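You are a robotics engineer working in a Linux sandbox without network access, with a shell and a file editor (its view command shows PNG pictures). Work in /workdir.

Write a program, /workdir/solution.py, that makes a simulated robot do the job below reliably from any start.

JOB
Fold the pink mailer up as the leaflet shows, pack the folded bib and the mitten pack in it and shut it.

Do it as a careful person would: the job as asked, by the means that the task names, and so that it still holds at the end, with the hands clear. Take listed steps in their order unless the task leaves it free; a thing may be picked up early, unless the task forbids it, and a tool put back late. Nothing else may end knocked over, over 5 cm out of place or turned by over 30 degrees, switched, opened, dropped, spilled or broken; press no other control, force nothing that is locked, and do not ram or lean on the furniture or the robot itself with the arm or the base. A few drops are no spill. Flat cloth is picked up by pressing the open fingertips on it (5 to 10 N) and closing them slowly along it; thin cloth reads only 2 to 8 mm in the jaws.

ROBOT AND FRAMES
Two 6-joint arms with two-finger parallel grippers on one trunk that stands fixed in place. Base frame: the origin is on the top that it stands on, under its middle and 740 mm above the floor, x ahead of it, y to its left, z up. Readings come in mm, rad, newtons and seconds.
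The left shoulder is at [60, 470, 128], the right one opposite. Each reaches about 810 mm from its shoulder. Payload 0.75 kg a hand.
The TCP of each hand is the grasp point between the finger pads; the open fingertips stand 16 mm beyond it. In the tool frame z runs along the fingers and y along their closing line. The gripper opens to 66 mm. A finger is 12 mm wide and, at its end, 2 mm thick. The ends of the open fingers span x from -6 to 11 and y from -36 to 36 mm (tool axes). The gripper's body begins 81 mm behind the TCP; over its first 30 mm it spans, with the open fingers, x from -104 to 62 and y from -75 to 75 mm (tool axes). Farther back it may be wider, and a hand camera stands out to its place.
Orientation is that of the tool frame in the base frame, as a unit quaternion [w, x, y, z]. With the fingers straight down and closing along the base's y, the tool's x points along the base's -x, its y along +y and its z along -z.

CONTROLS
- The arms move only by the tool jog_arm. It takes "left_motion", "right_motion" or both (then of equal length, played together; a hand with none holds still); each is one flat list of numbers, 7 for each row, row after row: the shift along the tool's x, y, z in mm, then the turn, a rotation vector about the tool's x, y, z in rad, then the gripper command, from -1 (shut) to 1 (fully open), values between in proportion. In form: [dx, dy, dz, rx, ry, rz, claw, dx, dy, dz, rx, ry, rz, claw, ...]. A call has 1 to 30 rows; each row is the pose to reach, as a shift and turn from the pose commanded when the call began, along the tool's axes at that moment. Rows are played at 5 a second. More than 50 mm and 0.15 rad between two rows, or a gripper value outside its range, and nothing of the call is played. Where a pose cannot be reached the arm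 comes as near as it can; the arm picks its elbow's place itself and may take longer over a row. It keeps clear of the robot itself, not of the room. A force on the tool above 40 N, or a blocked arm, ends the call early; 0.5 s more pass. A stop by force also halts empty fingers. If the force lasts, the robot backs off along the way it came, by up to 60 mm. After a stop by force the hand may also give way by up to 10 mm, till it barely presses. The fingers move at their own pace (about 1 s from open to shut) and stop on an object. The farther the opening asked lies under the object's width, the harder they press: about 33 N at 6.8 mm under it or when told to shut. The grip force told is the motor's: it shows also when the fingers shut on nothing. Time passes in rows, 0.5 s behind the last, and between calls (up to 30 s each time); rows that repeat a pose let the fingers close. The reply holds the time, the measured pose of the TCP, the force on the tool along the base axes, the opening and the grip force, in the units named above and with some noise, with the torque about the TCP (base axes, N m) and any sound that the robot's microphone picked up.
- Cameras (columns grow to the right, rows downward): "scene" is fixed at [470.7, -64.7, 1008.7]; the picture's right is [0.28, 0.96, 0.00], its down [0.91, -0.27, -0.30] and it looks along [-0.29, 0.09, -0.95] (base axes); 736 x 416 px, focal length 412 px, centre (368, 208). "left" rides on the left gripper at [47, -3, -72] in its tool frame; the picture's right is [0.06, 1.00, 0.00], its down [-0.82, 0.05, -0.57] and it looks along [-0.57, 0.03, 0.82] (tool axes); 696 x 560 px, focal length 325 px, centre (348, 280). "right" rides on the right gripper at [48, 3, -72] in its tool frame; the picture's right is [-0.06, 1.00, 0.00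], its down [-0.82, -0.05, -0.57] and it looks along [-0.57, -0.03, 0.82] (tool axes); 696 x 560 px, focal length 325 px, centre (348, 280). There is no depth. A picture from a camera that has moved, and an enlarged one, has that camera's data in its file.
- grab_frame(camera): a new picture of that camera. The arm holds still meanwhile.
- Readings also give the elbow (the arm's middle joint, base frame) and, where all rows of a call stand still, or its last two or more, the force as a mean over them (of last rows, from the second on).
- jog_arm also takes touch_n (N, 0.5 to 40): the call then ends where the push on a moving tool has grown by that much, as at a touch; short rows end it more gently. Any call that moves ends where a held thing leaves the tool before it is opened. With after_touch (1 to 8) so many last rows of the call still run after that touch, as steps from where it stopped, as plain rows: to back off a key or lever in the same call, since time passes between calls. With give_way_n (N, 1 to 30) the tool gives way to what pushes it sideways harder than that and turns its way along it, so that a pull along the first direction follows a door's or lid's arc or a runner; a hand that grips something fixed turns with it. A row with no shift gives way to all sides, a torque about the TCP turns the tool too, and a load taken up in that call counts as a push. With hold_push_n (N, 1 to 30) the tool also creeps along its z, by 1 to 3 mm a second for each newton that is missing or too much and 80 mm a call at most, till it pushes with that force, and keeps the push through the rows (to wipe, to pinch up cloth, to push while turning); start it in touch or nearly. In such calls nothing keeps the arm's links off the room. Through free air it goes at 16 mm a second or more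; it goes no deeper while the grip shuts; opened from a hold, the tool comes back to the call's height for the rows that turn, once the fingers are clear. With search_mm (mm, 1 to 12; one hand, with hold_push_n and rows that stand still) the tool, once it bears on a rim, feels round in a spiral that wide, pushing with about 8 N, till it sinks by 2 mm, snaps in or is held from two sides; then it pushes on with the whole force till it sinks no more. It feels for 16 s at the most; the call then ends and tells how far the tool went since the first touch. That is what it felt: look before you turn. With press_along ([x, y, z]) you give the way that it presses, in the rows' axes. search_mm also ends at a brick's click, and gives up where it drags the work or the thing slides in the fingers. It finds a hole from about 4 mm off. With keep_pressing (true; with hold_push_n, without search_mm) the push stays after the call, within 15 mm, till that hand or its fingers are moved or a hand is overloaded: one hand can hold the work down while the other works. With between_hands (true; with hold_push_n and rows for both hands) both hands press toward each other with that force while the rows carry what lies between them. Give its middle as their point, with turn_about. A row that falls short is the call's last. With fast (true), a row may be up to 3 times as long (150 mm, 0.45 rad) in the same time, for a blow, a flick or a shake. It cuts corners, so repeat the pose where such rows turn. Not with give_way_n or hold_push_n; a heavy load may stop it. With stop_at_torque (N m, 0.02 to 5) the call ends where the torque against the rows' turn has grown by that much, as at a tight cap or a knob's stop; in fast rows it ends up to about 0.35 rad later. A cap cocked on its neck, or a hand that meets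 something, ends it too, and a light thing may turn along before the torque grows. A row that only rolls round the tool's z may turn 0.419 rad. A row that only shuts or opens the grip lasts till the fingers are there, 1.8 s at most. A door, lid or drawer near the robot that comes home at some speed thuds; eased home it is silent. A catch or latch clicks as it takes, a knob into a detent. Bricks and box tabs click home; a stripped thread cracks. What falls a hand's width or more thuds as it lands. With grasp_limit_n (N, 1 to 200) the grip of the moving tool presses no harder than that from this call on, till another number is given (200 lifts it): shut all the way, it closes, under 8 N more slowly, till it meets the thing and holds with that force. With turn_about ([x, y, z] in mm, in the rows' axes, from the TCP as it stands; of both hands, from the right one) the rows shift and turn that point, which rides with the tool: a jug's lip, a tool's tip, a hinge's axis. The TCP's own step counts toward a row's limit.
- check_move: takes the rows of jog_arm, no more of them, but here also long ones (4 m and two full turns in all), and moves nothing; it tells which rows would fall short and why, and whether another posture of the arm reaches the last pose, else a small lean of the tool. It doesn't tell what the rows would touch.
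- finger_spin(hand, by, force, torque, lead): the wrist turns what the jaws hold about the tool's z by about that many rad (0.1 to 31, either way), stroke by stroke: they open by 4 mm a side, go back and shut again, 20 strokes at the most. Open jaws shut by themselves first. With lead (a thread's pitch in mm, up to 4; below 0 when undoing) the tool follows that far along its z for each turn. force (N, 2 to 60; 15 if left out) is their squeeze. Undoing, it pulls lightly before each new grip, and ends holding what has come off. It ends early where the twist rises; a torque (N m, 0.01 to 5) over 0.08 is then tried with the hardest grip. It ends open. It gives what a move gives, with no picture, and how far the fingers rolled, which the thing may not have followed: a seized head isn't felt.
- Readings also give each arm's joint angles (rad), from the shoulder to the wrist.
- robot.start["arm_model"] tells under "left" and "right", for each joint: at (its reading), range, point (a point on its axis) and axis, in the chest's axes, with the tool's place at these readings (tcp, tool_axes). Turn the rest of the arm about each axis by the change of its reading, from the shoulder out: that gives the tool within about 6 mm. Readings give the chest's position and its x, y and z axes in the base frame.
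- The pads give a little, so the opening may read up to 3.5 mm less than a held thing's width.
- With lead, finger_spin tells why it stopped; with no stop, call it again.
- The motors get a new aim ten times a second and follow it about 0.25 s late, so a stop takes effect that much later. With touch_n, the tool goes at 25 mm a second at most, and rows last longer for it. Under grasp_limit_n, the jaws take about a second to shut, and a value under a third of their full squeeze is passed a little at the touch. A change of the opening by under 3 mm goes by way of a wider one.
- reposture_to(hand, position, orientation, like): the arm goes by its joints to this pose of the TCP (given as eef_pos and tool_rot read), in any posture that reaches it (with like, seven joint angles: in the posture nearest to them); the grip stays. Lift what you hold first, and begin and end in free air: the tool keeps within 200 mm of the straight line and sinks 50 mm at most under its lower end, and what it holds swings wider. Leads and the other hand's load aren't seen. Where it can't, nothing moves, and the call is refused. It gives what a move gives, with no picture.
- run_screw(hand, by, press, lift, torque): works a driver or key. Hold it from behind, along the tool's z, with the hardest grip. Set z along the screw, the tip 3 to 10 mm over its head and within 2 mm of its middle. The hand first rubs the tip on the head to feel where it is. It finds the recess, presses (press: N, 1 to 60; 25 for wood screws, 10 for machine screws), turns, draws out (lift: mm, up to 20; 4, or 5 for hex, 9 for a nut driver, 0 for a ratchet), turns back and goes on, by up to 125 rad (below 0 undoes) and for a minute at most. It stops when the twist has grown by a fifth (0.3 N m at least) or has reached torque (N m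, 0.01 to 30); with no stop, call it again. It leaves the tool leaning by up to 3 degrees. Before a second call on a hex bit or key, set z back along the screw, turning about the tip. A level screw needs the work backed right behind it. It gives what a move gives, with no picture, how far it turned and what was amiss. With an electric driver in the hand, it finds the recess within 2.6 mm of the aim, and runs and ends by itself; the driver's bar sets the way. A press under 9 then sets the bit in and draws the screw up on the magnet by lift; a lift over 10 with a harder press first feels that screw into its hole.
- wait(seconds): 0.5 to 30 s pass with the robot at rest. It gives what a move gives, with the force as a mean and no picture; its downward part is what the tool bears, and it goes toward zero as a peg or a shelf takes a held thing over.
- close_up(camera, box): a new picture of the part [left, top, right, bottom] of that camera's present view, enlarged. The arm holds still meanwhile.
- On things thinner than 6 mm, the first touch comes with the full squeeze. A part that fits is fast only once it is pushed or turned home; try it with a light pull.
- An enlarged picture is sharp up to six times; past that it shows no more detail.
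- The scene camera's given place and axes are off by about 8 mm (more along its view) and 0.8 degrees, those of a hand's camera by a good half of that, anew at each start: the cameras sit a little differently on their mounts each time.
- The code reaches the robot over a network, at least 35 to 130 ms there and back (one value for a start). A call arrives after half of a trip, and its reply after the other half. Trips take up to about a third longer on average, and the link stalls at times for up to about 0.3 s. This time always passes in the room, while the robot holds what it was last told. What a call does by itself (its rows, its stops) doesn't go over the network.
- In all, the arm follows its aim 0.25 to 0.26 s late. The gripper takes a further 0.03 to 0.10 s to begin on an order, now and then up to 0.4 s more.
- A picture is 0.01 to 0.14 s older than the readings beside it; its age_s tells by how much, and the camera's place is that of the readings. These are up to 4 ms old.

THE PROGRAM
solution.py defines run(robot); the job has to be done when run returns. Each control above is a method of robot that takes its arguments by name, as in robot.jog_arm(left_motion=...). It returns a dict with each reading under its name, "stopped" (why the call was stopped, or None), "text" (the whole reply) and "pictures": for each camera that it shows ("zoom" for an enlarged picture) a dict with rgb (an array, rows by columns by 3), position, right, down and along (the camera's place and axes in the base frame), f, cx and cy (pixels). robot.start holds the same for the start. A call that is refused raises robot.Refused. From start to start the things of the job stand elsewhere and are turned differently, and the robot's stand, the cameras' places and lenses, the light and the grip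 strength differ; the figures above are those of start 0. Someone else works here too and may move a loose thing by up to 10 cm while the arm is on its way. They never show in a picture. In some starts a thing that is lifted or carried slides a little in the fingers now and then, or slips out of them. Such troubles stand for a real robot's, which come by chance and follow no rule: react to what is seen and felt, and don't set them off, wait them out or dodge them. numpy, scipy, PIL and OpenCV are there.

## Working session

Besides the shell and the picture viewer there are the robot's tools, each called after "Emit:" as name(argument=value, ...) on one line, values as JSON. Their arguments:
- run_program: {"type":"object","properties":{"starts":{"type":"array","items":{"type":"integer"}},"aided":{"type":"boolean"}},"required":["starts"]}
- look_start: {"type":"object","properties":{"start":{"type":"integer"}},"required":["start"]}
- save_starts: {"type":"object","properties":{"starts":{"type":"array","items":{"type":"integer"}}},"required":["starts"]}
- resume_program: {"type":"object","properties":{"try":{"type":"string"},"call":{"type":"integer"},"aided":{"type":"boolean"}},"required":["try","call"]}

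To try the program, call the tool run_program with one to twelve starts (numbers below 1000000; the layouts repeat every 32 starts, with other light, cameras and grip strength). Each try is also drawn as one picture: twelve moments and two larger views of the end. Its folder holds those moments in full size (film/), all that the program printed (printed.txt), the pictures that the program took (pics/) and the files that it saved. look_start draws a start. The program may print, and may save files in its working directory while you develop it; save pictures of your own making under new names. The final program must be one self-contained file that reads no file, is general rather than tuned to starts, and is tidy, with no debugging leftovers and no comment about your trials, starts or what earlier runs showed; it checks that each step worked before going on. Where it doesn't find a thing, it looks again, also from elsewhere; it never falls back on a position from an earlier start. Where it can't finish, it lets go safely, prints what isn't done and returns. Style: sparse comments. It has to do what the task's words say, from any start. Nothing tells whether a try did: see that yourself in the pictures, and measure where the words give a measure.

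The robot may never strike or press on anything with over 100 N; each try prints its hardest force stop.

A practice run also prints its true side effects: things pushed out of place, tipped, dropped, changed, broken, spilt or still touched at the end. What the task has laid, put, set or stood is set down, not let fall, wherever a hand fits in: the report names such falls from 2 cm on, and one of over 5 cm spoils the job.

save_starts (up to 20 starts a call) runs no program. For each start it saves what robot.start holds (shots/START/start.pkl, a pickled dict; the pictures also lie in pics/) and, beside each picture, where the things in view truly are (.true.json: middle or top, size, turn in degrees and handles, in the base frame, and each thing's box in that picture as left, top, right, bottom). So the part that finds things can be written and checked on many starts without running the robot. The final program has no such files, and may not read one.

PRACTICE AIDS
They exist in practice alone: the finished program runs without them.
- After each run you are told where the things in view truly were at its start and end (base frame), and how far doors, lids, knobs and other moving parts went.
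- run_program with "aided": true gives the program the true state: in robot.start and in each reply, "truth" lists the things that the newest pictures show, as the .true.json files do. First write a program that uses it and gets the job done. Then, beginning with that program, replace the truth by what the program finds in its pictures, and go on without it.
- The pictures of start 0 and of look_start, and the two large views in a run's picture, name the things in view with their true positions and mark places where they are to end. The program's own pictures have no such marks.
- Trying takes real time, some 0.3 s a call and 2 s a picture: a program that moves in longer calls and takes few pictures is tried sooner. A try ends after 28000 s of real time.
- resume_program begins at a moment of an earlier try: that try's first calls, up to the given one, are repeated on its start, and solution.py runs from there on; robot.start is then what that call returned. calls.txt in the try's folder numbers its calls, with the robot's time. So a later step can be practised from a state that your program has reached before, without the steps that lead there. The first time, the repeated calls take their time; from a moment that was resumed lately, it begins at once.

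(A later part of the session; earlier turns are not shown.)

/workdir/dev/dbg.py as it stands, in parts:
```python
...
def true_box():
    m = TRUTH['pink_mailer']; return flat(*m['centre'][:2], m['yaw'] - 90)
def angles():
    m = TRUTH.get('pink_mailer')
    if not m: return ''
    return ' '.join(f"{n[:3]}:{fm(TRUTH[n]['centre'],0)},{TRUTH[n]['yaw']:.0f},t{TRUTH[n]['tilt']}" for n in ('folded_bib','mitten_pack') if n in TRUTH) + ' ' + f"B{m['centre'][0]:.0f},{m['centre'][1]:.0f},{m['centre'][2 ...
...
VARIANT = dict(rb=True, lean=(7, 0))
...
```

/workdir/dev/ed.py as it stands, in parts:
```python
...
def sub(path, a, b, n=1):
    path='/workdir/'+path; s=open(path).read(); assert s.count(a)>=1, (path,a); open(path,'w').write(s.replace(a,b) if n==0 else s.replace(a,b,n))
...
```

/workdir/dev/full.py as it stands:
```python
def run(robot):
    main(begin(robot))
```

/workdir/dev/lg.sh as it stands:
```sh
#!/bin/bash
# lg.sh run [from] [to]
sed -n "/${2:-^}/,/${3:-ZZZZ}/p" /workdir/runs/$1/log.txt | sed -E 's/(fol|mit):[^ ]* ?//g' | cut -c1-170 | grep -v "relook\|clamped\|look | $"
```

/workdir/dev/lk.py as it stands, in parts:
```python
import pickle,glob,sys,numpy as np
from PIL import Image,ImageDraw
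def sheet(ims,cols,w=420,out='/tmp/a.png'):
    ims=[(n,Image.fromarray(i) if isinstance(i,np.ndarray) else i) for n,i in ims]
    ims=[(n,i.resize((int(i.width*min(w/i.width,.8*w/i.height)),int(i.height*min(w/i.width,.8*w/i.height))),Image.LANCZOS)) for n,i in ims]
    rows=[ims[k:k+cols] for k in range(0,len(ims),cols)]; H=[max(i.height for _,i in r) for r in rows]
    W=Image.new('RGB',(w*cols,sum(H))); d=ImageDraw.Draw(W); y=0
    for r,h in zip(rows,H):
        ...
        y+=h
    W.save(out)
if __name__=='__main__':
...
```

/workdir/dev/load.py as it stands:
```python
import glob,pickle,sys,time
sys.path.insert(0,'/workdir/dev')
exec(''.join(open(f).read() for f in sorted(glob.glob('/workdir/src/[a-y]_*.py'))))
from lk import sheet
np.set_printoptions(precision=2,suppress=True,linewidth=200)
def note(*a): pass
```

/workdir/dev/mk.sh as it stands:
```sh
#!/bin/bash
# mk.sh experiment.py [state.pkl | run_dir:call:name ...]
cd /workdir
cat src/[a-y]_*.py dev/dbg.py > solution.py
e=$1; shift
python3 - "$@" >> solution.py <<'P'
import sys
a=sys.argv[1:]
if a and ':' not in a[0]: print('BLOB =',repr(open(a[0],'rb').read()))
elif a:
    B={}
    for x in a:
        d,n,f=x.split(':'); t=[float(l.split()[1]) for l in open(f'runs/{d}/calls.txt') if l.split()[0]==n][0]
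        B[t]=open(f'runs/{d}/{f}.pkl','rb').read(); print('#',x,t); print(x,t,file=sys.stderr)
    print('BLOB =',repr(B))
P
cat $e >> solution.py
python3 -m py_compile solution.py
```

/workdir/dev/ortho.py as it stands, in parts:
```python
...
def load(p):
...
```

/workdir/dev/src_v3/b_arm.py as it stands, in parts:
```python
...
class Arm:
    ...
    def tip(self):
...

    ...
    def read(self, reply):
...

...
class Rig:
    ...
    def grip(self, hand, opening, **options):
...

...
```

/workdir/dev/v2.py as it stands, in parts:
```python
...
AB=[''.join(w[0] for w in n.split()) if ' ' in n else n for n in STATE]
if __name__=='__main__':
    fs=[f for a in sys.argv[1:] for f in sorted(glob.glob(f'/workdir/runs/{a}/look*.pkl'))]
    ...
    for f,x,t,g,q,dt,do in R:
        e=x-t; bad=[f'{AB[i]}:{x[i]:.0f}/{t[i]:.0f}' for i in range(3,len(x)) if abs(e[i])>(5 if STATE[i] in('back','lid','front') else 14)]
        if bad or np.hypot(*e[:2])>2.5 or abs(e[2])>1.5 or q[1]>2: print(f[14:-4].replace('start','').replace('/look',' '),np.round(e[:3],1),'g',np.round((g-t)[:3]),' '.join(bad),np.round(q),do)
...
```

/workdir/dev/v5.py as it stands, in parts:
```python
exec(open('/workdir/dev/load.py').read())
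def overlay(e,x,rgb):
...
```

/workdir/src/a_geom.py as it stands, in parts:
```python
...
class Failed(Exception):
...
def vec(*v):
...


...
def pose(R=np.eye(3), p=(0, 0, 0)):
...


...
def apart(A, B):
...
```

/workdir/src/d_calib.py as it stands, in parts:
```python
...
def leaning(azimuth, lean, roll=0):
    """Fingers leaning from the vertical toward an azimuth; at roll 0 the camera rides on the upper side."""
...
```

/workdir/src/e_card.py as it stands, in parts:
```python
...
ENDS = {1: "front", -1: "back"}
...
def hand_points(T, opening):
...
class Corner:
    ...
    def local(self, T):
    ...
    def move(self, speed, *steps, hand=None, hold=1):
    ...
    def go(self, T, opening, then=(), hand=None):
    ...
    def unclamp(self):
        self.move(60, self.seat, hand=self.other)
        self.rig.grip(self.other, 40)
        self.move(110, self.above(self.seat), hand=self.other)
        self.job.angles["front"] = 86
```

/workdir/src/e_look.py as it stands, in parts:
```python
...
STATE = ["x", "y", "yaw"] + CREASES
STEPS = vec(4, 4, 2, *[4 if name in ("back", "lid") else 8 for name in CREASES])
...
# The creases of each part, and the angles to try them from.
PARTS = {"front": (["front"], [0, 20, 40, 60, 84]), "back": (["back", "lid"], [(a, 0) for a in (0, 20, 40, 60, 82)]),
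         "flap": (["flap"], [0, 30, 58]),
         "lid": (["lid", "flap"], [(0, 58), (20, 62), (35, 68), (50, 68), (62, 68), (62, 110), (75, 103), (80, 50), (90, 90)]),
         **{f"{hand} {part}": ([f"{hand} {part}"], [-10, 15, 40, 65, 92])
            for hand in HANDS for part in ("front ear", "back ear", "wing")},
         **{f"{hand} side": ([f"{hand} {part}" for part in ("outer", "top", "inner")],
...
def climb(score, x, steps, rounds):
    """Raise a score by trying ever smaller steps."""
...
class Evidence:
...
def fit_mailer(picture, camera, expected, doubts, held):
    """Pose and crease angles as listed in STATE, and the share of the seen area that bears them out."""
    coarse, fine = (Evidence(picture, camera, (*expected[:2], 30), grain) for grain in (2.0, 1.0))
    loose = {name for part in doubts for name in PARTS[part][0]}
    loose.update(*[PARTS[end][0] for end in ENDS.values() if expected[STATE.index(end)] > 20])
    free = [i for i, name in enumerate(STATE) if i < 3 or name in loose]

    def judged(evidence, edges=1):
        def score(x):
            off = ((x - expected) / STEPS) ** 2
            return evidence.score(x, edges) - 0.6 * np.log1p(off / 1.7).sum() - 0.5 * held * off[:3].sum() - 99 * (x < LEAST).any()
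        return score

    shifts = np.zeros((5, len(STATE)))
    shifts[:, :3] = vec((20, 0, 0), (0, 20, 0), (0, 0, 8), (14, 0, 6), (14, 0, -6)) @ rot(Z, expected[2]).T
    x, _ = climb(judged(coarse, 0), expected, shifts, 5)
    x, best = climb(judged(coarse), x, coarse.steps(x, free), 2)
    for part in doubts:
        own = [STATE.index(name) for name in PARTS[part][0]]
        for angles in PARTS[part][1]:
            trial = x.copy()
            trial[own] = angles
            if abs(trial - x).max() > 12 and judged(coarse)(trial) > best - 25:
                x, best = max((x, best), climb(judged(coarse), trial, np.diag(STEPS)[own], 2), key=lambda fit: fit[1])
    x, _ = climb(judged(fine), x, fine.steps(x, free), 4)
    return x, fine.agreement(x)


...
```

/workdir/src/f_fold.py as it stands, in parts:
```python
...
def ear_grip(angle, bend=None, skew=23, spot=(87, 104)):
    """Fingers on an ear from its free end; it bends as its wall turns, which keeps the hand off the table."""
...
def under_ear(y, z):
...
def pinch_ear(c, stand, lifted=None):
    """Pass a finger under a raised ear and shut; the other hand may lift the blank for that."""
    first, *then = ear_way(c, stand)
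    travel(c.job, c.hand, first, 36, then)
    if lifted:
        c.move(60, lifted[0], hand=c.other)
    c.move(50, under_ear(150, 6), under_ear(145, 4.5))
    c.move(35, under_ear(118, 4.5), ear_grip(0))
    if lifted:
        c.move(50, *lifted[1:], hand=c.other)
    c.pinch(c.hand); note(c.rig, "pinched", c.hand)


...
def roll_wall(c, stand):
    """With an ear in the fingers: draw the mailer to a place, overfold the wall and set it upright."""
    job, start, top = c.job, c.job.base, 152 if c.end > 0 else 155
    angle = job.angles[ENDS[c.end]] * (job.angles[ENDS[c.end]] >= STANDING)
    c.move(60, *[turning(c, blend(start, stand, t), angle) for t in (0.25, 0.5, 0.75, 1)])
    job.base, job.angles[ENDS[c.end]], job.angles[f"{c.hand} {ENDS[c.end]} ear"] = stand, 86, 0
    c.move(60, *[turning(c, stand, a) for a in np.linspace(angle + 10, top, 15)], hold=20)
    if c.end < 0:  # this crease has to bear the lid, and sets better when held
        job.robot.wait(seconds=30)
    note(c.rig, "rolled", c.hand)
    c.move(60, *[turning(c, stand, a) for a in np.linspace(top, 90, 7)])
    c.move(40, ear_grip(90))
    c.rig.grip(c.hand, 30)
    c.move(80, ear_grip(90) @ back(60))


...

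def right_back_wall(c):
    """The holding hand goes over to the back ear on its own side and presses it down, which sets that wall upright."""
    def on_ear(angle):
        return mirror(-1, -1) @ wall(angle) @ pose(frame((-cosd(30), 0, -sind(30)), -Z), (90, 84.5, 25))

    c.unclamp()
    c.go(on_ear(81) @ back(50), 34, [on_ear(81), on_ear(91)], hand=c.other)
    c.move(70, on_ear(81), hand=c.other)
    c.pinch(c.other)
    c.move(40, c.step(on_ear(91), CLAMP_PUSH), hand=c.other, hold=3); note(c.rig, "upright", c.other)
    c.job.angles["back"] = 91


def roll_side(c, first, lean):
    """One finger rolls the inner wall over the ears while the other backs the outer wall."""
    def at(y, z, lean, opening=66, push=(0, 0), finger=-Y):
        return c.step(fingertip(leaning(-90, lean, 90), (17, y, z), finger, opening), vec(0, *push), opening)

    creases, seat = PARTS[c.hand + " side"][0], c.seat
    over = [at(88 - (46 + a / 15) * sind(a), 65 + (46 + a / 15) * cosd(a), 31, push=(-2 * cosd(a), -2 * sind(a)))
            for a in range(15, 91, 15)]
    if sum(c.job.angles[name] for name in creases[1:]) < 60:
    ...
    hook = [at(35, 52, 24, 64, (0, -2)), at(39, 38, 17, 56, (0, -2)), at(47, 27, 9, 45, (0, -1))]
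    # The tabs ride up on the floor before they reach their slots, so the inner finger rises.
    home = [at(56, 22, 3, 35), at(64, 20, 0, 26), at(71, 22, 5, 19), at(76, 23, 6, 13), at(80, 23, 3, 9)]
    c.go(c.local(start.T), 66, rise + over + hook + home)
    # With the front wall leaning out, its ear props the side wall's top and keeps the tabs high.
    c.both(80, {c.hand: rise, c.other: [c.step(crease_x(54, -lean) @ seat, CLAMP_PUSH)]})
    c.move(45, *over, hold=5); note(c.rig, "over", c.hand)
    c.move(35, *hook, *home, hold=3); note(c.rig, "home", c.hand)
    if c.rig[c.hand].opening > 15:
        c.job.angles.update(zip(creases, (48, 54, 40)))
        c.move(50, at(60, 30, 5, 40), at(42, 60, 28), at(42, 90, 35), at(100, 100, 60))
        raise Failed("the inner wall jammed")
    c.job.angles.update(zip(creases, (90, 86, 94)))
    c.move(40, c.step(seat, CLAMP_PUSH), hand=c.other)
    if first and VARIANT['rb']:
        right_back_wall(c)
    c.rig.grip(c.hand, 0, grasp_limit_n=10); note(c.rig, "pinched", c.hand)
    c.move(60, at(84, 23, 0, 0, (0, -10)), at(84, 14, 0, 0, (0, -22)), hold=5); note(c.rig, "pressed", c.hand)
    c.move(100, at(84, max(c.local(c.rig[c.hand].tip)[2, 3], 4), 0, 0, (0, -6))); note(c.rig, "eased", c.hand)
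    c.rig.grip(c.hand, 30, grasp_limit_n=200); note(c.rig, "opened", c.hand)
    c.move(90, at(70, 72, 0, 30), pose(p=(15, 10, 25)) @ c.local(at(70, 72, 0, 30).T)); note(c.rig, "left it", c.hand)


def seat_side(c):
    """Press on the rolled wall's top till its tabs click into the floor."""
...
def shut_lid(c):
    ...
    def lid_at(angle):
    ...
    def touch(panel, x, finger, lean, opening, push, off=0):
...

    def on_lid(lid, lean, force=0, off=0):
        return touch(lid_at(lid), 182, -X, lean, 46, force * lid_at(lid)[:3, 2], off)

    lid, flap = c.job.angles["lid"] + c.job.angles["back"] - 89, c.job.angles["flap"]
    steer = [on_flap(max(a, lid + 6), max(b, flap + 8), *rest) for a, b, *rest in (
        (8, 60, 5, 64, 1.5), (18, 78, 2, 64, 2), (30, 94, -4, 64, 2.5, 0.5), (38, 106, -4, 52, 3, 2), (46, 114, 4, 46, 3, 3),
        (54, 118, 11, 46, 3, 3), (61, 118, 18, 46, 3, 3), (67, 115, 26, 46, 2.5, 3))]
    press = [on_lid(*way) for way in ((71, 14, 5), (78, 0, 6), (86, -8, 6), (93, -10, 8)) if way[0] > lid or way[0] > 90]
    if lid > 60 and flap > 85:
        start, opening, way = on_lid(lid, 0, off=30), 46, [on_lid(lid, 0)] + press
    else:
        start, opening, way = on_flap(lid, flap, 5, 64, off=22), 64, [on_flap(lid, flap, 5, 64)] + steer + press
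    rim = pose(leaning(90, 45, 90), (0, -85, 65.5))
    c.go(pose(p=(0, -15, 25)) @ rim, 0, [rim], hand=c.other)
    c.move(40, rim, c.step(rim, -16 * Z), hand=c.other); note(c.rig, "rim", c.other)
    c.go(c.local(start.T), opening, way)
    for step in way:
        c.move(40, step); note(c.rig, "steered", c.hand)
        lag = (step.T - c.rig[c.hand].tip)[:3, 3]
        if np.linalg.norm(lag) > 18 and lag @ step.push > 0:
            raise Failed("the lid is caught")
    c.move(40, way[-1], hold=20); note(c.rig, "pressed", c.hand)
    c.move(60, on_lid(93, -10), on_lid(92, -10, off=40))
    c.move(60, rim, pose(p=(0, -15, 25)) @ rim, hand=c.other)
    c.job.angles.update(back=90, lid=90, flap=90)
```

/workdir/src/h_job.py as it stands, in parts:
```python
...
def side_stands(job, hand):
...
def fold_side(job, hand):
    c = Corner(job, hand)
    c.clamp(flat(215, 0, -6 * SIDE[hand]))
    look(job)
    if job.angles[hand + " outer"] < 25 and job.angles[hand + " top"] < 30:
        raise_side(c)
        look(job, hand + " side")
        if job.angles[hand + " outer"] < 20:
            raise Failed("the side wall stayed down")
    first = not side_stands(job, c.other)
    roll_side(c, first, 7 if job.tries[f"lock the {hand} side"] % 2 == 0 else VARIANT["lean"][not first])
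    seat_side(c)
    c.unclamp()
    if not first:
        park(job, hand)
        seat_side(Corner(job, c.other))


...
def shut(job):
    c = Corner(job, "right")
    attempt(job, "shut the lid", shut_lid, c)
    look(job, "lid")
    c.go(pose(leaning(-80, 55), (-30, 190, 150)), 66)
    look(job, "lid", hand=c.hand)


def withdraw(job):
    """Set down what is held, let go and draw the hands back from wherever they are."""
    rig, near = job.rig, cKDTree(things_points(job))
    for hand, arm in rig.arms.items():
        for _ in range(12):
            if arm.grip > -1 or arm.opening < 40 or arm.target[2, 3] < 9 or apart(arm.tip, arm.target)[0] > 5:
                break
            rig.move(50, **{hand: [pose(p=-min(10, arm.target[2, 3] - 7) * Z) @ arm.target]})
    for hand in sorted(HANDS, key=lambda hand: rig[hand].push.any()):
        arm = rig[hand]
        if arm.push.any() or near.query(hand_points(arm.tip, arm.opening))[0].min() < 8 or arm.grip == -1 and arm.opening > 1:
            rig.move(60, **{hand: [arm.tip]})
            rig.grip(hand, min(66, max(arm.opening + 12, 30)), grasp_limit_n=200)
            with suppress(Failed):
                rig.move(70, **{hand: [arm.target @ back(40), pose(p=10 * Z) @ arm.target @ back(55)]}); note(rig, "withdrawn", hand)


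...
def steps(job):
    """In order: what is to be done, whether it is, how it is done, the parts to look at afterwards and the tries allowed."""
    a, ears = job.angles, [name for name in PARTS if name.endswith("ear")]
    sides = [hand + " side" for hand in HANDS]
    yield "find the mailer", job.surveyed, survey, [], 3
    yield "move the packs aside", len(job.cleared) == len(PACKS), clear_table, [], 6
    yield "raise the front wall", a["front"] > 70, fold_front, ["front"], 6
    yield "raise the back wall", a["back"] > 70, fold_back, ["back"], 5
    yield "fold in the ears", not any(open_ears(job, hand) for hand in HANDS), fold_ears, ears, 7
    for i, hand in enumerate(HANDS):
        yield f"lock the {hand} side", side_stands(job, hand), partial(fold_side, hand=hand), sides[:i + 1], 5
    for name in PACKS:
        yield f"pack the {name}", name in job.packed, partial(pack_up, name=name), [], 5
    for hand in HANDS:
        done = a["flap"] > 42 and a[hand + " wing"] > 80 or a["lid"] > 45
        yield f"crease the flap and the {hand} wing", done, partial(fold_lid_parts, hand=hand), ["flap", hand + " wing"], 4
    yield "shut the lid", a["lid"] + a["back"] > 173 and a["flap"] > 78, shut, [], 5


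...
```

View /tmp/a.png

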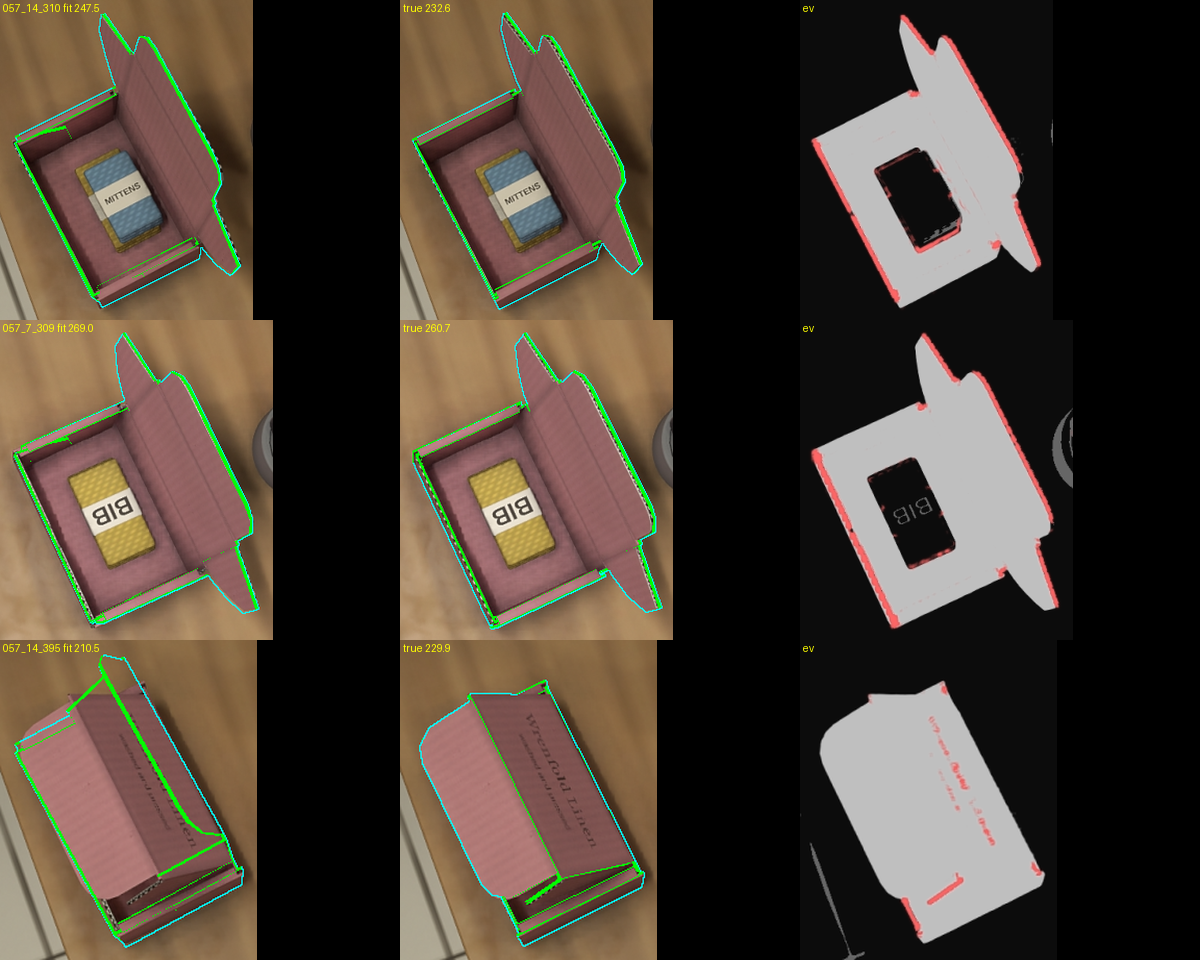

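```bash
cd /workdir; dev/lg.sh 057_start15 "== raise the front" "== raise the back" | cut -c1-190; echo; dev/lg.sh 057_start11 "== lock the left" "== lock the right" | cut -c1-170; cat runs/057_start15/printed.txt | tail -20 | cut -c1-300
```

```text
== raise the front wall (1) call 72 t=146
#76 look x1 173,69,31 ag0.98  | B172,69,2
#80 pry l 78,102,12 e 1,-2,-1 P 0,-13,0 F22/28 0.8,131.7,0.3 | B174,66,2
#82 pried l 78,90,43 e 1,-10,3 P 0,-10,-8 F3/28 | Rfront_ear=3
#86 look x1 176,68,31 ag0.97  | 
#86 TIGHT l 76,118,48 e 0,-1,0 P 0,0,0 F4/23 -1.2,-3.2 | 
   STOP stopped in row 6 (left hand): the force on the tool passed its limit at 42 N (the readings are from after the stop); the commanded pose is now the mea
raise the front wall: a hand met something
#93 withdrawn r 77,-47,65 e -1,1,-1 P 0,0,0 F4/3 w30 | B178,59,2 30°
#95 TIGHT l 81,120,15 e 0,0,0 P 0,0,0 F2/4 w36 -13.4,-15.4 | 
#101 look x2 179,60,30 ag0.99 front=3 | 
== raise the front wall (2) call 101 t=207
#105 look x1 179,61,30 ag0.99  | B177,59,2
#109 pry l 78,102,12 e 0,-3,0 P 0,-13,0 F22/25 -0.1,131.3,0.6 | B178,57,2 Rfront_ear=2
#111 pried l 78,89,43 e 0,-8,1 P 0,-10,-8 F5/25 | B179,57,2 29° Rfront_ear=50
#115 look x1 180,58,29 ag0.98  | Rfront_ear=25
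#115 TIGHT l 77,119,48 e 0,0,-1 P 0,0,0 F5/26 5.2,9.6 | 
#121 pinched l 87,99,14 e -2,0,0 P 0,0,0 F8/24 w2 | Rfront_ear=40
#127 rolled l 29,101,25 e 4,3,1 P 0,0,-8 F9/2 w2 | B204,0,6 -10° t3 Lfront_ear=-25 Rback_ear=3 Rfront_ear=-31 Rlid_wing=2 Router=3 front=148
#135 look x1 207,-5,-8 ag0.99 front=86 | B206,-5,2 -8° Lfront_ear=-10 Rback_ear=1 Rlid_wing=1 Router=0 Rtop=1 front=85
== raise the back wall (1) call 135 t=314

== lock the left side (1) call 217 t=624
#222 look x1 213,-1,-6 ag0.99  | B220,3,2 -5°
#224 lifted r 51,-31,57 e -1,0,2 P 0,0,0 F4/6 w2 | B221,4,17 -6° t12 Louter=2 back=83 front=84
#226 under l 20,173,67 e -2,0,0 P 0,0,1 F5/10 | B219,4,2 Louter=1 Rinner=6 Router=17 Rtop=6 front=90
#227 raised l 20,59,124 e 0,-1,1 P 0,-1,0 F6/10 | Rinner=5 Router=87 front=89
#228 off l 20,226,74 e 1,1,1 P 0,0,0 F3/10 | Rinner=1 Router=45 Rtop=1
#229 look x1 212,1,-6 ag0.98 lo=46 lt=1 li=0 | 
#232 over l 17,65,48 e 1,1,-2 P 0,0,-2 F4/9 | Rback_ear=101 Rfront_ear=101 Rinner=12 Router=92 Rtop=81 front=83
   STOP stopped in row 17 (left hand): the held thing left the tool; the commanded pose is now the measured one
#234 home l 17,85,23 e -1,1,-1 P 0,0,0 F6/11 w18 | Rback_ear=90 Rfront_ear=90 Rinner=108 Router=90 Rtop=70
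lock the left side: the inner wall jammed
#238 withdrawn l 17,166,108 e 0,1,-4 P 0,0,0 F4/12 | Rtop=71
#241 withdrawn r 65,-53,93 e 0,-1,-1 P 0,0,0 F3/3 w30 | B218,3,2
#246 look x1 211,-1,-6 ag0.99 lo=90 lt=54 li=40 !lt54/71 !li40/108 | 
== lock the left side (2) call 246 t=704
#251 look x1 213,0,-5 ag0.99  !li40/109 | B219,4,2 -5° front=90
#254 over l 17,65,48 e 1,4,-4 P 0,0,-2 F6/8 | Rback_ear=89 Rfront_ear=89 Rinner=66 Router=75 Rtop=47 front=83
#255 home l 17,85,23 e 1,0,-1 P 0,0,0 F5/9 w9 | B219,5,2 t1 Rback_ear=90 Rfront_ear=90 Rinner=114 Router=90 Rtop=66 back=86
#257 pinched l 17,85,23 e -1,-2,-1 P 0,0,0 F2/6 w9 | B216,3,2 -6° front=88
#258 pressed l 17,85,14 e -2,-1,1 P 0,0,-22 F24/7 w8 | Rinner=108 Rtop=73 front=89
#259 eased l 17,85,15 e -2,-1,0 P 0,0,-6 F4/6 w8 | Rinner=106 Rtop=74 front=90
#260 opened l 17,85,15 e -1,-1,0 P 0,0,-6 F2/4 w31 | B216,2,2 -5° Rtop=73
#261 left it l 32,96,97 e -1,2,0 P 0,0,0 F3/4 w31 | 
   TXT ['heard: click, click']
#264 seated l 14,83,67 e 1,-1,-1 P 0,0,-22 F24/4 w4 | B216,1,2 Rinner=98 Rtop=82
#271 look x1 208,-1,-5 ag0.99 lo=91 lt=87 li=94 | B216,4,2 -6°
== lock the right side (1) call 271 t=780
```

View /workdir/runs/057_start16/film.png

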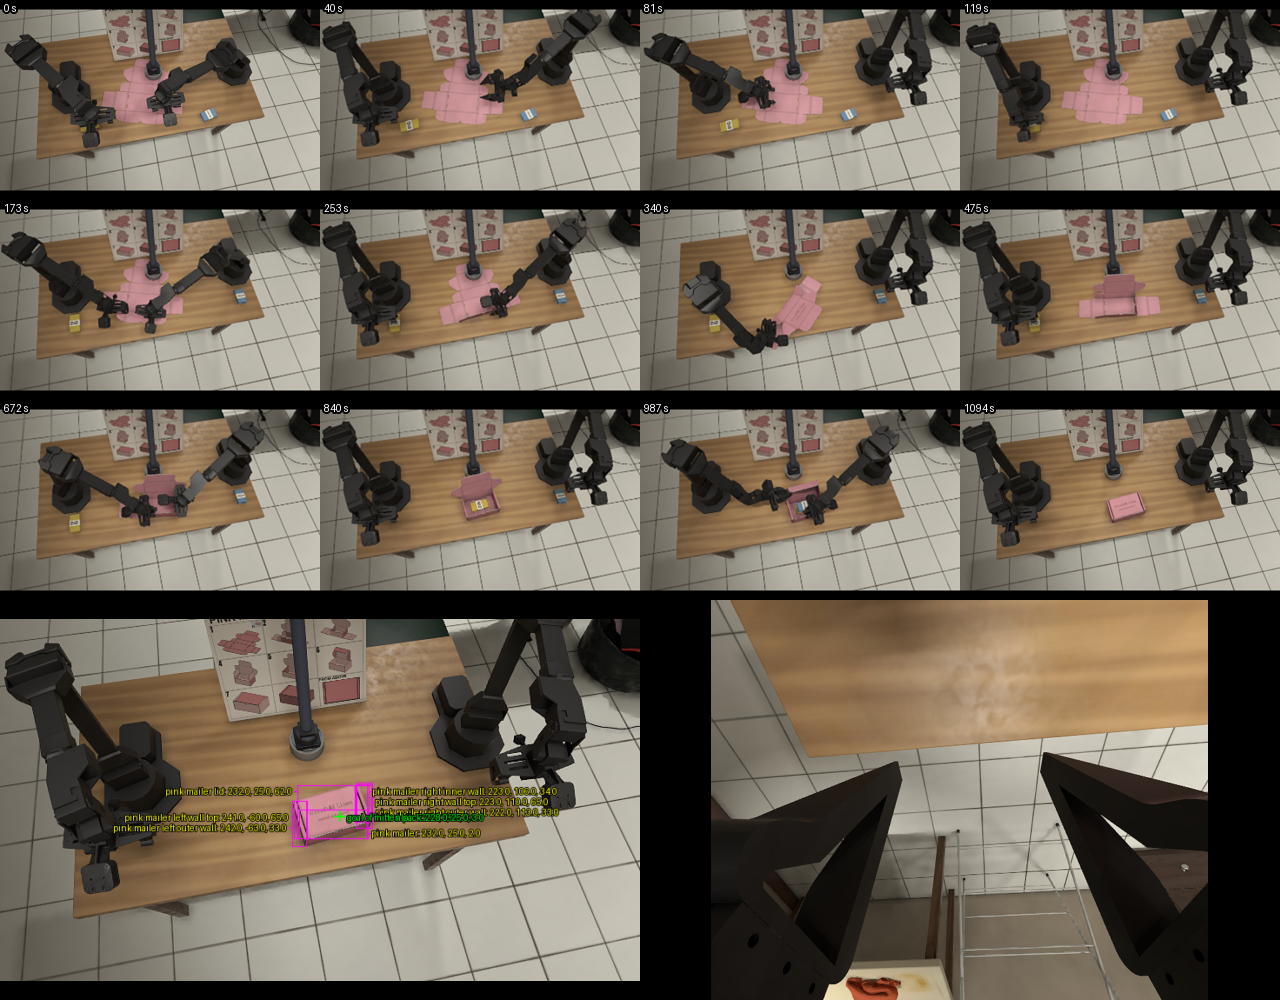

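```bash
cd /workdir; cat dev/ed.py; python3 - <<'P'
exec(open('/workdir/dev/load.py').read())
for r in sorted(glob.glob('runs/057_*')):
    L=open(r+'/log.txt').read(); i=L.index('== fold in the ears (1) call ')+len('== fold in the ears (1) call '); n=int(L[i:].split()[0])
    f=[f for f in sorted(glob.glob(r+'/see*.pkl')) if int(f[-7:-4])<=n][-1]; d=pickle.load(open(f,'rb'))
    print(r[-8:],{k:round(v) for k,v in zip(STATE,d['true']) if k.endswith('ear') or k in('front','back','lid')}, 'fit', np.round(d['fits'][-1][1][0][[STATE.index(k) for k in ('front','back','lid')]]))
P
```

```text
import re
def sub(path, a, b, n=1):
    path='/workdir/'+path; s=open(path).read(); assert s.count(a)>=1, (path,a); open(path,'w').write(s.replace(a,b) if n==0 else s.replace(a,b,n))
def subfn(path, name, new):
    path='/workdir/'+path; s=open(path).read(); i=s.index('def '+name+'('); j=re.search(r'\n\n\n|\n*\Z', s[i:]).start()+i
    open(path,'w').write(s[:i]+new.strip('\n')+s[j:])
_start11 {'lid': 0, 'front': 84, 'back': 88, 'left front ear': -3, 'left back ear': -7, 'right front ear': -9, 'right back ear': -16} fit [85. 90. -4.]
_start12 {'lid': 0, 'front': 84, 'back': 86, 'left front ear': -8, 'left back ear': -14, 'right front ear': -2, 'right back ear': -4} fit [84. 87. -1.]
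_start14 {'lid': 0, 'front': 83, 'back': 85, 'left front ear': -1, 'left back ear': -5, 'right front ear': -6, 'right back ear': -14} fit [84. 90. -7.]
_start15 {'lid': 0, 'front': 85, 'back': 87, 'left front ear': 0, 'left back ear': -7, 'right front ear': -10, 'right back ear': -17} fit [86. 90. -4.]
_start16 {'lid': 0, 'front': 84, 'back': 88, 'left front ear': -9, 'left back ear': -17, 'right front ear': -4, 'right back ear': -8} fit [84. 90. -1.]
_start17 {'lid': 0, 'front': 84, 'back': 89, 'left front ear': -5, 'left back ear': -10, 'right front ear': -9, 'right back ear': -18} fit [82. 90.  0.]
7_start4 {'lid': 0, 'front': 84, 'back': 88, 'left front ear': -8, 'left back ear': -16, 'right front ear': -3, 'right back ear': -7} fit [83. 88.  0.]
7_start5 {'lid': 0, 'front': 84, 'back': 88, 'left front ear': -3, 'left back ear': -8, 'right front ear': -9, 'right back ear': -16} fit [85. 89. -1.]
7_start7 {'lid': 0, 'front': 85, 'back': 87, 'left front ear': -10, 'left back ear': -16, 'right front ear': -5, 'right back ear': -8} fit [84. 86.  1.]
```

```bash
cd /workdir; mkdir -p dev/bak57; cp src/*.py dev/bak57/; python3 - <<'P'
import sys; sys.path.insert(0,'dev')
from ed import *
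F='src/f_fold.py'; L='src/e_look.py'; H='src/h_job.py'; C='src/e_card.py'
# --- side variant C
import re
s=open(F).read(); i=s.index('def right_back_wall'); j=s.index('def roll_side'); open(F,'w').write(s[:i]+s[j:])
sub(F,"def roll_side(c, first, lean):","def roll_side(c, lean):")
sub(F,"""    if first and VARIANT['rb']:
        right_back_wall(c)
""","")
sub(F,"    if c.rig[c.hand].opening > 15:\n","    if c.rig[c.hand].opening > 15 and c.rig.grip(c.hand, 9) > 15:\n")
sub(H,"""    first = not side_stands(job, c.other)
    roll_side(c, first, 7 if job.tries[f"lock the {hand} side"] % 2 == 0 else VARIANT["lean"][not first])
    seat_side(c)
    c.unclamp()
    if not first:
""","""    roll_side(c, 7 * (job.tries[f"lock the {hand} side"] % 2 == 0))
    seat_side(c)
    c.unclamp()
    if side_stands(job, c.other):
""")
# --- ear
sub(F,"""    c.move(35, under_ear(118, 4.5), ear_grip(0))
""","""    c.move(35, under_ear(120, 4.5))
    if apart(c.rig[c.hand].tip, c.rig[c.hand].target)[0] > 8:
        raise Failed("the finger did not get under the ear")
    c.move(35, ear_grip(0))
""")
sub(F,'ear"] = stand, 86, 0','ear"] = stand, 86, -12')
# --- lid
sub(F,"""    def on_lid(lid, lean, force=0, off=0):
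        return touch(lid_at(lid), 182, -X, lean, 46, force * lid_at(lid)[:3, 2], off)
""","""    def on_lid(lid, lean, force=0, opening=62, off=0):
        return touch(lid_at(lid), 182, -X, lean, opening, force * lid_at(lid)[:3, 2], off)
""")
sub(F,"""    press = [on_lid(*way) for way in ((71, 14, 5), (78, 0, 6), (86, -8, 6), (93, -10, 8)) if way[0] > lid or way[0] > 90]
""","""    # The jaws open on the way, or else the front finger stays hooked under the flap.
    press = [on_lid(*way) for way in ((71, 14, 5, 46), (77, 4, 6, 55), (85, -5, 6), (93, -8, 8)) if way[0] > min(lid, 90)]
""")
sub(F,"start, opening, way = on_lid(lid, 0, off=30), 46, [on_lid(lid, 0)] + press","start, opening, way = on_lid(lid, 0, off=30), 62, [on_lid(lid, 0)] + press")
sub(F,"""    c.go(c.local(start.T), opening, way)
    for step in way:""","""    c.go(c.local(start.T), opening, way)
    c.job.angles.update(back=90, lid=35, flap=72)  # where they spring back to, should this fail
    for step in way:""")
sub(F,"c.move(60, on_lid(93, -10), on_lid(92, -10, off=40))","c.move(60, on_lid(93, -8), on_lid(92, -8, off=40))")
sub(H,"""        done = a["flap"] > 42 and a[hand + " wing"] > 80 or a["lid"] > 45
""","""        done = a["flap"] > 42 and a[hand + " wing"] > 80 or job.tries["shut the lid"]
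""")
sub(H,"""        if arm.push.any() or near.query(hand_points(arm.tip, arm.opening))[0].min() < 8 or arm.grip == -1 and arm.opening > 1:
""","""        if arm.push.any() or arm.tip[2, 3] < 40 or near.query(hand_points(arm.tip, arm.opening))[0].min() < 12:
""")
sub(C,'''        self.job.angles["front"] = 86
''','''        self.job.angles["front"] = 89 if self.job.angles["left outer"] > 78 else 85
''')
# --- vision
sub(L,'''"back": (["back", "lid"], [(a, 0) for a in (0, 20, 40, 60, 82)]),''','''"back": (["back"], [0, 20, 40, 60, 86]),''')
sub(L,'''    loose.update(*[PARTS[end][0] for end in ENDS.values() if expected[STATE.index(end)] > 20])
''','''    angles = dict(zip(STATE, expected))
    loose.update(end for end in ENDS.values() if angles[end] > 20 and angles["left outer" if end == "front" else "lid"] < 20)
''')
sub(L,'''        for angles in PARTS[part][1]:
            trial = x.copy()
            trial[own] = angles
            if abs(trial - x).max() > 12 and judged(coarse)(trial) > best - 25:
                x, best = max((x, best), climb(judged(coarse), trial, np.diag(STEPS)[own], 2), key=lambda fit: fit[1])
''','''        for guess in PARTS[part][1]:
            trial = x.copy()
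            trial[own] = guess
            if abs(trial - x).max() > 12 and judged(coarse)(trial) > best - 25:
                x, best = max((x, best), climb(judged(coarse), trial, np.diag(STEPS)[own + [0, 1, 2]], 2), key=lambda fit: fit[1])
''')
P
grep -n "arm.grip == -1" src/*.py
cat > dev/v4.py <<'P'
exec(open('/workdir/dev/load.py').read())
from multiprocessing import Pool
import os
cv2.setNumThreads(1)
AB=[''.join(w[0] for w in n.split()) if ' ' in n else n for n in STATE]
I=STATE.index
def one(f):
    d=pickle.load(open(f,'rb'))
    if d['true'] is None or 'pink_mailer' not in d['seen']: return None
    (p,cam,e,doubts,held,*more),_=d['fits'][0]; t=d['true']; e=e.copy()
    if '057' in f:
        if 'lid' not in doubts and t[I('lid')]<10: e[I('lid')]=0
        if e[I('left outer')]>78 and e[I('front')]<90: e[I('front')]=89
        if '_start14' in f and int(f[-7:-4])>398: return None
    t0=time.time(); x,ag=fit_mailer(p,cam,e.copy(),doubts,held,*more)
    return f,x,t,e,(ag*100,held),time.time()-t0,doubts,d['fits'][-1][1][0]
if __name__=='__main__':
    fs=[f for a in sys.argv[1:] for f in sorted(glob.glob(f'/workdir/runs/{a}.pkl'))]
    R=[r for r in Pool(2).map(one,fs,1) if r]; pickle.dump(R,open('/tmp/v4.pkl','wb'))
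    for f,x,t,g,q,dt,do,old in R:
        e=x-t; bad=[f'{AB[i]}:{x[i]:.0f}/{t[i]:.0f}' for i in range(3,len(x)) if abs(e[i])>(5 if STATE[i] in('back','lid','front') else 14 if any(STATE[i] in PARTS[p][0] for p in do) else 99)]
        if bad or np.hypot(*e[:2])>3.3 or abs(e[2])>1.7: print(f[14:-4].replace('start','').replace('/see',' '),np.round(e[:3],1),'old',np.round((old-t)[:3]),' '.join(bad),np.round(q),*do)
    for k in (1,7):
        E=vec(*[r[k]-r[2] for r in R]); print(len(R),'rms',np.sqrt((E[:,:3]**2).mean(0)),'mean',E[:,:3].mean(0),'t',np.mean([r[5] for r in R]))
P
time python3 dev/v4.py '057_*/see*'
```

```text
057_11 246 [1.9 1.1 0.1] old [-0.  0.  1.] front:88/83 lt:54/71 li:40/108 [99.  0.] left side
057_14 348 [4.8 2.2 0.8] old [1. 3. 1.]  [98.  1.]
057_14 365 [-3.2  1.7  0.4] old [-3. -0. -0.]  [98.  0.] flap right wing
057_14 397 [ 4.   3.3 -0.2] old [2. 1. 0.] lid:12/34 flap:21/76 [98.  1.] lid
057_15 428 [-0.2  3.  -0.5] old [ 1.  2. -1.] flap:106/88 [99.  1.] lid
057_16 398 [-0.4  0.3 -0.1] old [-1.  0.  0.] flap:106/88 [98.  0.] lid
057_17 264 [ 2.2 -3.4 -0.3] old [ 1. -4.  0.] ro:28/44 [98.  1.] right side
057_17 309 [ 1.4 -4.4  0.3] old [-0. -2.  0.]  [99.  0.]
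057_17 325 [ 2.5 -2.8  0.5] old [ 0. -3.  0.]  [99.  0.]
057_17 330 [ 0.9 -4.1  0.1] old [-0. -3.  1.]  [96.  1.]
057_17 412 [ 0.7 -3.1 -0.3] old [ 2. -1. -1.] flap:115/88 [98.  1.] lid
057_4 263 [ 0.9 -0.9  0. ] old [-0. -1.  0.] ro:42/85 [99.  1.] right side
057_4 304 [3.2 1.2 0.5] old [-1.  0. -0.]  [97.  0.]
057_4 326 [ 0.4  0.4 -0.9] old [ 0. -0. -1.] front:109/85 [100.   0.]
057_4 413 [0.1 1.4 0. ] old [-0.  1.  1.] lid:37/91 flap:117/88 [99.  1.] lid
057_5 283 [-0.8 -1.5  0.2] old [ 1. -2. -0.] ro:38/86 [99.  1.] right side
057_5 340 [-0.1  1.6  0.2] old [-0.  1.  0.] front:116/89 [98.  0.]
057_7 364 [-3.6 -1.4  0.1] old [-4. -1.  0.]  [99.  1.]
057_7 408 [ 1.8 -0.6  0.6] old [-4. -1.  0.] lid:82/91 [97.  0.] lid
257 rms [0.99 1.17 0.42] mean [ 0.1  -0.09  0.05] t 0.7048281871855027
257 rms [1.55 1.14 0.44] mean [-0.34 -0.08  0.09] t 0.7048281871855027
real	1m31.945s
user	2m56.658s
sys	0m4.280s
```

```bash
cd /workdir; python3 dev/v5.py 057_4_413 057_14_397 057_17_412 | head -30
```

```text
057_4_413
[232.  24.   6.  37. 117.  88.  92.  92.  95.  93.  90.  86.  94.  92.  96.  95.  90.  87.  94.]
[231.  22.   6.  91.  88.  89.  91.  90.  90.  94.  90.  84.  96.  90.  90.  94.  90.  84.  96.]
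[231.  23.   7.  85. 103.  88.  92.  92.  95.  93.  90.  86.  94.  92.  96.  95.  90.  87.  94.]
057_14_397
[229.  19.   5.  12.  21.  95.  88.  91.  90.  94.  92.  86.  94.  95.  95.  98.  88.  87.  93.]
[225.  16.   6.  34.  76.  91.  91.  90.  90.  92.  90.  86.  93.  90.  90.  96.  90.  84.  96.]
[227.  17.   6.   2.  21.  95.  91.  91.  90.  94.  92.  86.  94.  95.  95.  98.  88.  87.  93.]
057_17_412
[231.  20.   6.  88. 115.  87.  91.  96.  93.  95.  88.  86.  94.  90.  90.  94.  96.  86.  94.]
[230.  22.   6.  91.  88.  89.  91.  90.  90.  94.  90.  89.  91.  90.  90.  94.  90.  82.  98.]
[232.  21.   6.  89. 115.  87.  91.  96.  93.  95.  88.  86.  94.  90.  90.  94.  96.  86.  94.]
```

View /tmp/a.png

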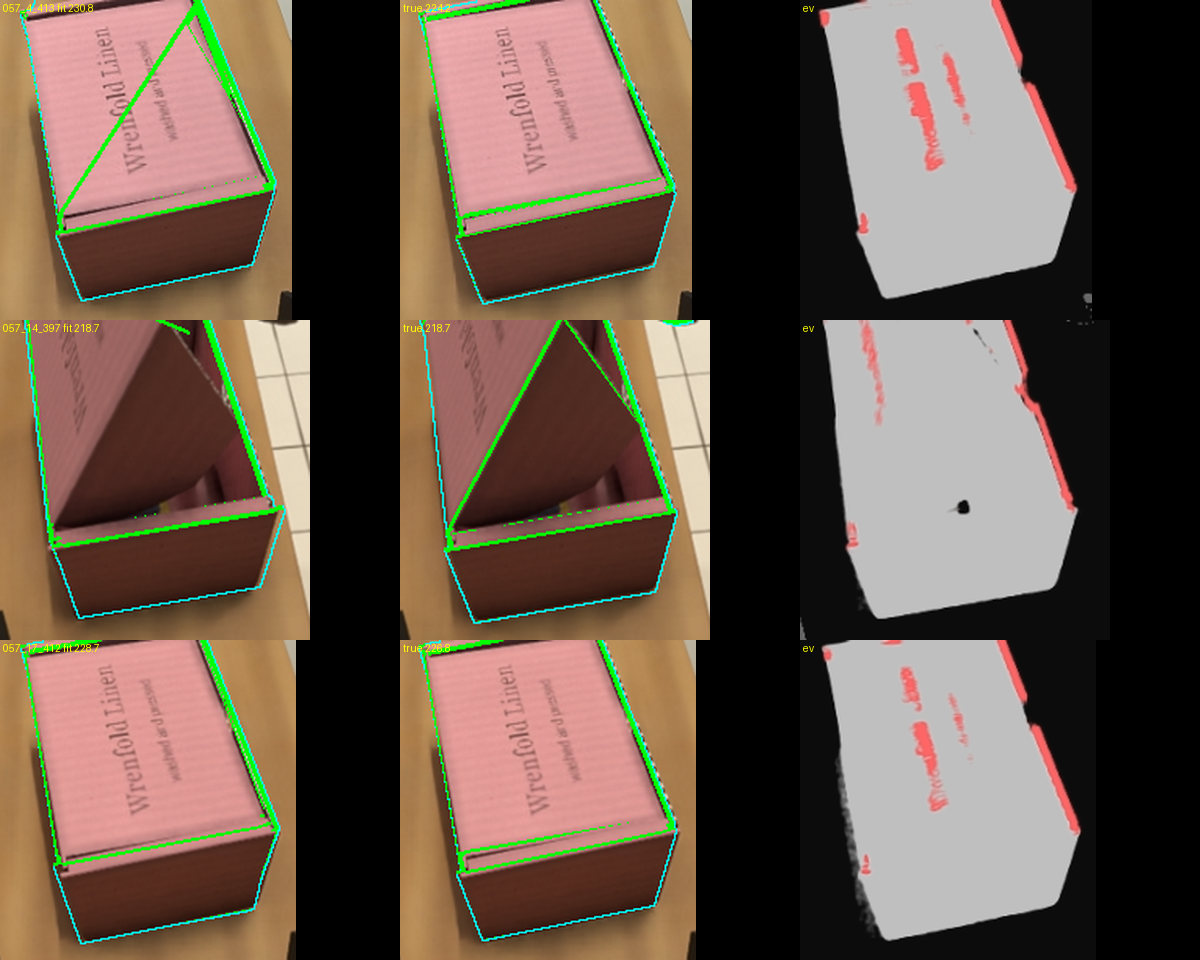

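```bash
cd /workdir; python3 - <<'P'
import sys; sys.path.insert(0,'dev')
from ed import *
sub('src/h_job.py',"c.go(pose(leaning(-80, 55), (-30, 190, 150)), 66)","c.go(pose(leaning(-90, 28, 180), (10, 220, 70)), 66)")
P
cat dev/dry3.py; cat dev/dry.py | head -70
```

```text
# dry run of the whole job after the survey for given layouts
import sys,os,pickle
src=open('/workdir/dev/dry.py').read(); exec(src[:src.index("f=Fake()")]); os.chdir('/tmp'); g['DRY'][0]=True; LAY=pickle.load(open('/workdir/dev/layouts.pkl','rb')); g['TRUTH'].clear()
_r=Fake.reply; HELD=[2.4]
def reply(s):
    r=_r(s)
    for h in s.arms:
        if s.g[h]==-1: r[h+'_grip_width']=HELD[0] if s.arms[h].nominal(s.q[h])[2,3]<250 and HELD[0] else 0
    return r
Fake.reply=reply; g['Job'].view=lambda s,*a:(None,None); g['look']=lambda *a,**k:0
def begun(job,name,n):
    HELD[0]=50 if 'pack' in name else 0 if 'shut' in name else 2.4; WARN.append(f'{name} {n}'); 
    if os.environ.get('HOOK'): exec(os.environ['HOOK'])
g['begun']=begun
for n in eval(sys.argv[1]):
    f=Fake(); o=io.StringIO(); WARN.clear(); l=LAY[n]
    try:
        with contextlib.redirect_stdout(o):
            job=g['resume'](f); job.angles.clear(); job.base=g['flat'](*l['box']); flat=g['flat']; job.packs={}; job.packed={}; job.cleared=set(); job.surveyed=True; job.tries=collections.defaultdict(int)
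            where={'bib':flat(*l.get('folded bib',(150,-300,20))),'mitten pack':flat(*l.get('mitten pack',(150,300,20)))}
            job.rig.swing({h:g['parked'](job.rig[h]) for h in g['HANDS']}); WARN.clear()
            g['find_pack']=lambda p,c,name,near=0,reach=0,*a:job.base@flat(-10,0,90) if reach==50 else job.packs.get(name,where[name])
            g['main'](job)
        print('==',n,'ok',round(f.t),'s')
    except Exception: print('==',n,traceback.format_exc()[-700:])
    print('\n'.join([x[:110] for x in o.getvalue().split('\n') if x and ('TIGHT' in x or 'withdr' in x or x[0] not in '# ')]+[w[:150] for w in WARN if (w[0]!='#' and os.environ.get('V')) or w[0]=='#' and any(k in w for k in os.environ.get('K','swing,limit,j5,hand/,pole,table').split(','))]))
# kinematic dry run of solution.py (needs a BLOB state)
import os,runpy,sys,io,contextlib,numpy as np,pickle,traceback
G=runpy.run_path('/workdir/solution.py'); g=G['run'].__globals__
class Refused(Exception): pass
class Fake:
    Refused=Refused
    def __init__(s):
        d=pickle.loads(G['BLOB']); s.cmd={h:v['command'].copy() for h,v in d['arms'].items()}; s.t=0
        s.arms={}
        for h,v in d['arms'].items():
            a=G['Arm'].__new__(G['Arm']); vars(a).update(v); s.arms[h]=a
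        s.q={h:a.q for h,a in s.arms.items()}; s.g={h:a.grip for h,a in s.arms.items()}; s.start=s.reply(); s.n=0
    def reply(s):
        r={'stopped':None,'text':'','clock':s.t,'pictures':{k:None for k in('left','right','scene','zoom')}}
        for h,a in s.arms.items():
            s.q[h]=a.inverse(s.cmd[h],s.q[h])[0]; T=a.nominal(s.q[h]+a.lag[:,0]*a.gravity(s.q[h])); x,y,z,w=G['Rotation'].from_matrix(T[:3,:3]).as_quat()
            r.update({h+'_eef_pos':T[:3,3],h+'_tool_rot':[w,x,y,z],h+'_joint angles':np.insert(s.q[h],2,0),h+'_grip_width':33*(1+s.g[h]),h+'_wrist_force':[0,0,0]})
        return r
    def jog_arm(s,**k):
        s.n+=1
        for h in s.cmd:
            mm=k.get(h+"_motion")
            if mm is None: continue
            m=np.array(mm).reshape(-1,7); prev=np.eye(4); f=3 if k.get('fast') else 1
            for r in m:
                T=G['pose'](G['expm'](r[3:6]),r[:3]); dd,aa=G['apart'](prev,T); prev=T
                if dd>50*f or aa>.15*f: raise Refused(f'row too long {dd} {aa}')
                s.q[h]=s.arms[h].inverse(s.cmd[h]@T,s.q[h])[0]
            s.cmd[h]=s.cmd[h]@T; s.g[h]=m[-1,6]
        s.t+=len(m)*.2+.6
        return s.reply()
    def reposture_to(s,hand,position,orientation,like=None):
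        w,x,y,z=orientation; s.cmd[hand]=G['pose'](G['Rotation'].from_quat([x,y,z,w]).as_matrix(),position); s.t+=1; s.q[hand]=np.delete(like,2) if like else s.q[hand]; return s.reply()
    def check_move(s,**k): return {'text':''}
    def wait(s,seconds): s.t+=seconds; return s.reply()
    def grab_frame(s,camera): return s.reply()
    def close_up(s,**k): return s.reply()
import collections; g['TRUTH'].update({k:{'now':20.0} for k in 'front back lid tuck_flap Rfront_ear Lfront_ear Rback_ear Lback_ear Router Rtop Rinner Louter Ltop Linner Rlid_wing Llid_wing'.split()})
GEO=dict(g); exec(open('/workdir/dev/geo.py').read(),GEO); WARN=[]
_p=g['Rig'].play
def audit(s,tracks,*a,**k):
    import inspect; swing=inspect.stack()[1].function=='swing'; worst={}; n=max(map(len,tracks.values()))
    box=g['JOB'][0].base if g['JOB'][0] else np.eye(4); A={g['tname'](k):v for k,v in g['JOB'][0].angles.items()} if g['JOB'][0] else {}
    for i in sorted(set(list(range(0,n,2))+[n-1])):
        P={h:(s[h].tip_at(tracks[h][min(i,len(tracks[h])-1)][0]),33*(1+tracks[h][min(i,len(tracks[h])-1)][2])) if h in tracks else (s[h].target,33*(1+s[h].grip)) for h in s.arms}
        for h in tracks:
            o=[x for x in P if x!=h][0]; c=GEO['clear'](*P[h],A,box,GEO['cloud'](*P[o]),skip=())
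            for kk,v in c.items():
                if (swing or kk[1][0]!='f' or kk[0] in('pole','hand','lid','Rlid_wing','Llid_wing','tuck_flap')) and not (not swing and kk[0] in g['TOUCH']): worst[kk]=min(v,worst.get(kk,99))
    b=GEO['brief'](worst,int(os.environ.get('LIM',4)))
    j5=[np.degrees(t[0][3:5]) for h in tracks for t in tracks[h]]
    if not swing and min(abs(j[1]) for j in j5)<18: b+=f' j5={min(abs(j[1]) for j in j5):.0f}'
    Q=np.degrees([t[0] for h in tracks for t in tracks[h]]); m=np.minimum(Q-np.degrees(s['left'].limits[:,0]),np.degrees(s['left'].limits[:,1])-Q).min(0)
    if m.min()<6: b+=f' limit j{m.argmin()+1} {m.min():.0f}'
    if b: WARN.append(f"#{s.robot.calls+1} {'swing' if swing else 'move'} {list(tracks)} {b}")
    return _p(s,tracks,*a,**k)
g['Rig'].play=audit
f=Fake(); o=io.StringIO(); import os; os.chdir('/tmp')
try:
    with contextlib.redirect_stdout(o): G['run'](f)
    print('dry ok',f.n,'moves',round(f.t),'s')
except Exception: print(o.getvalue()[-400:]); print(traceback.format_exc()[-700:])
if len(sys.argv)>1: print(o.getvalue())
print('\n'.join(WARN))
```

```bash
cd /workdir; dev/mk.sh dev/full.py runs/051_start10/fold_front.pkl; time V=1 K=swing,j,pole,hand/,table python3 dev/dry3.py "[0]" 2>&1 | tail -30 | cut -c1-200
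```

```text
== 0 ok 792 s
#36 TIGHT l 78,115,62 e -1,2,0 P 0,0,0 F0/0 5.6,9.6 | 
The mailer is packed and shut.
move the packs aside 1
raise the front wall 1
raise the back wall 1
fold in the ears 1
fold in the ears 2
lock the left side 1
lock the right side 1
pack the bib 1
pack the mitten pack 1
crease the flap and the left wing 1
crease the flap and the right wing 1
shut the lid 1
real	2m11.660s
user	2m11.697s
sys	0m0.120s
```

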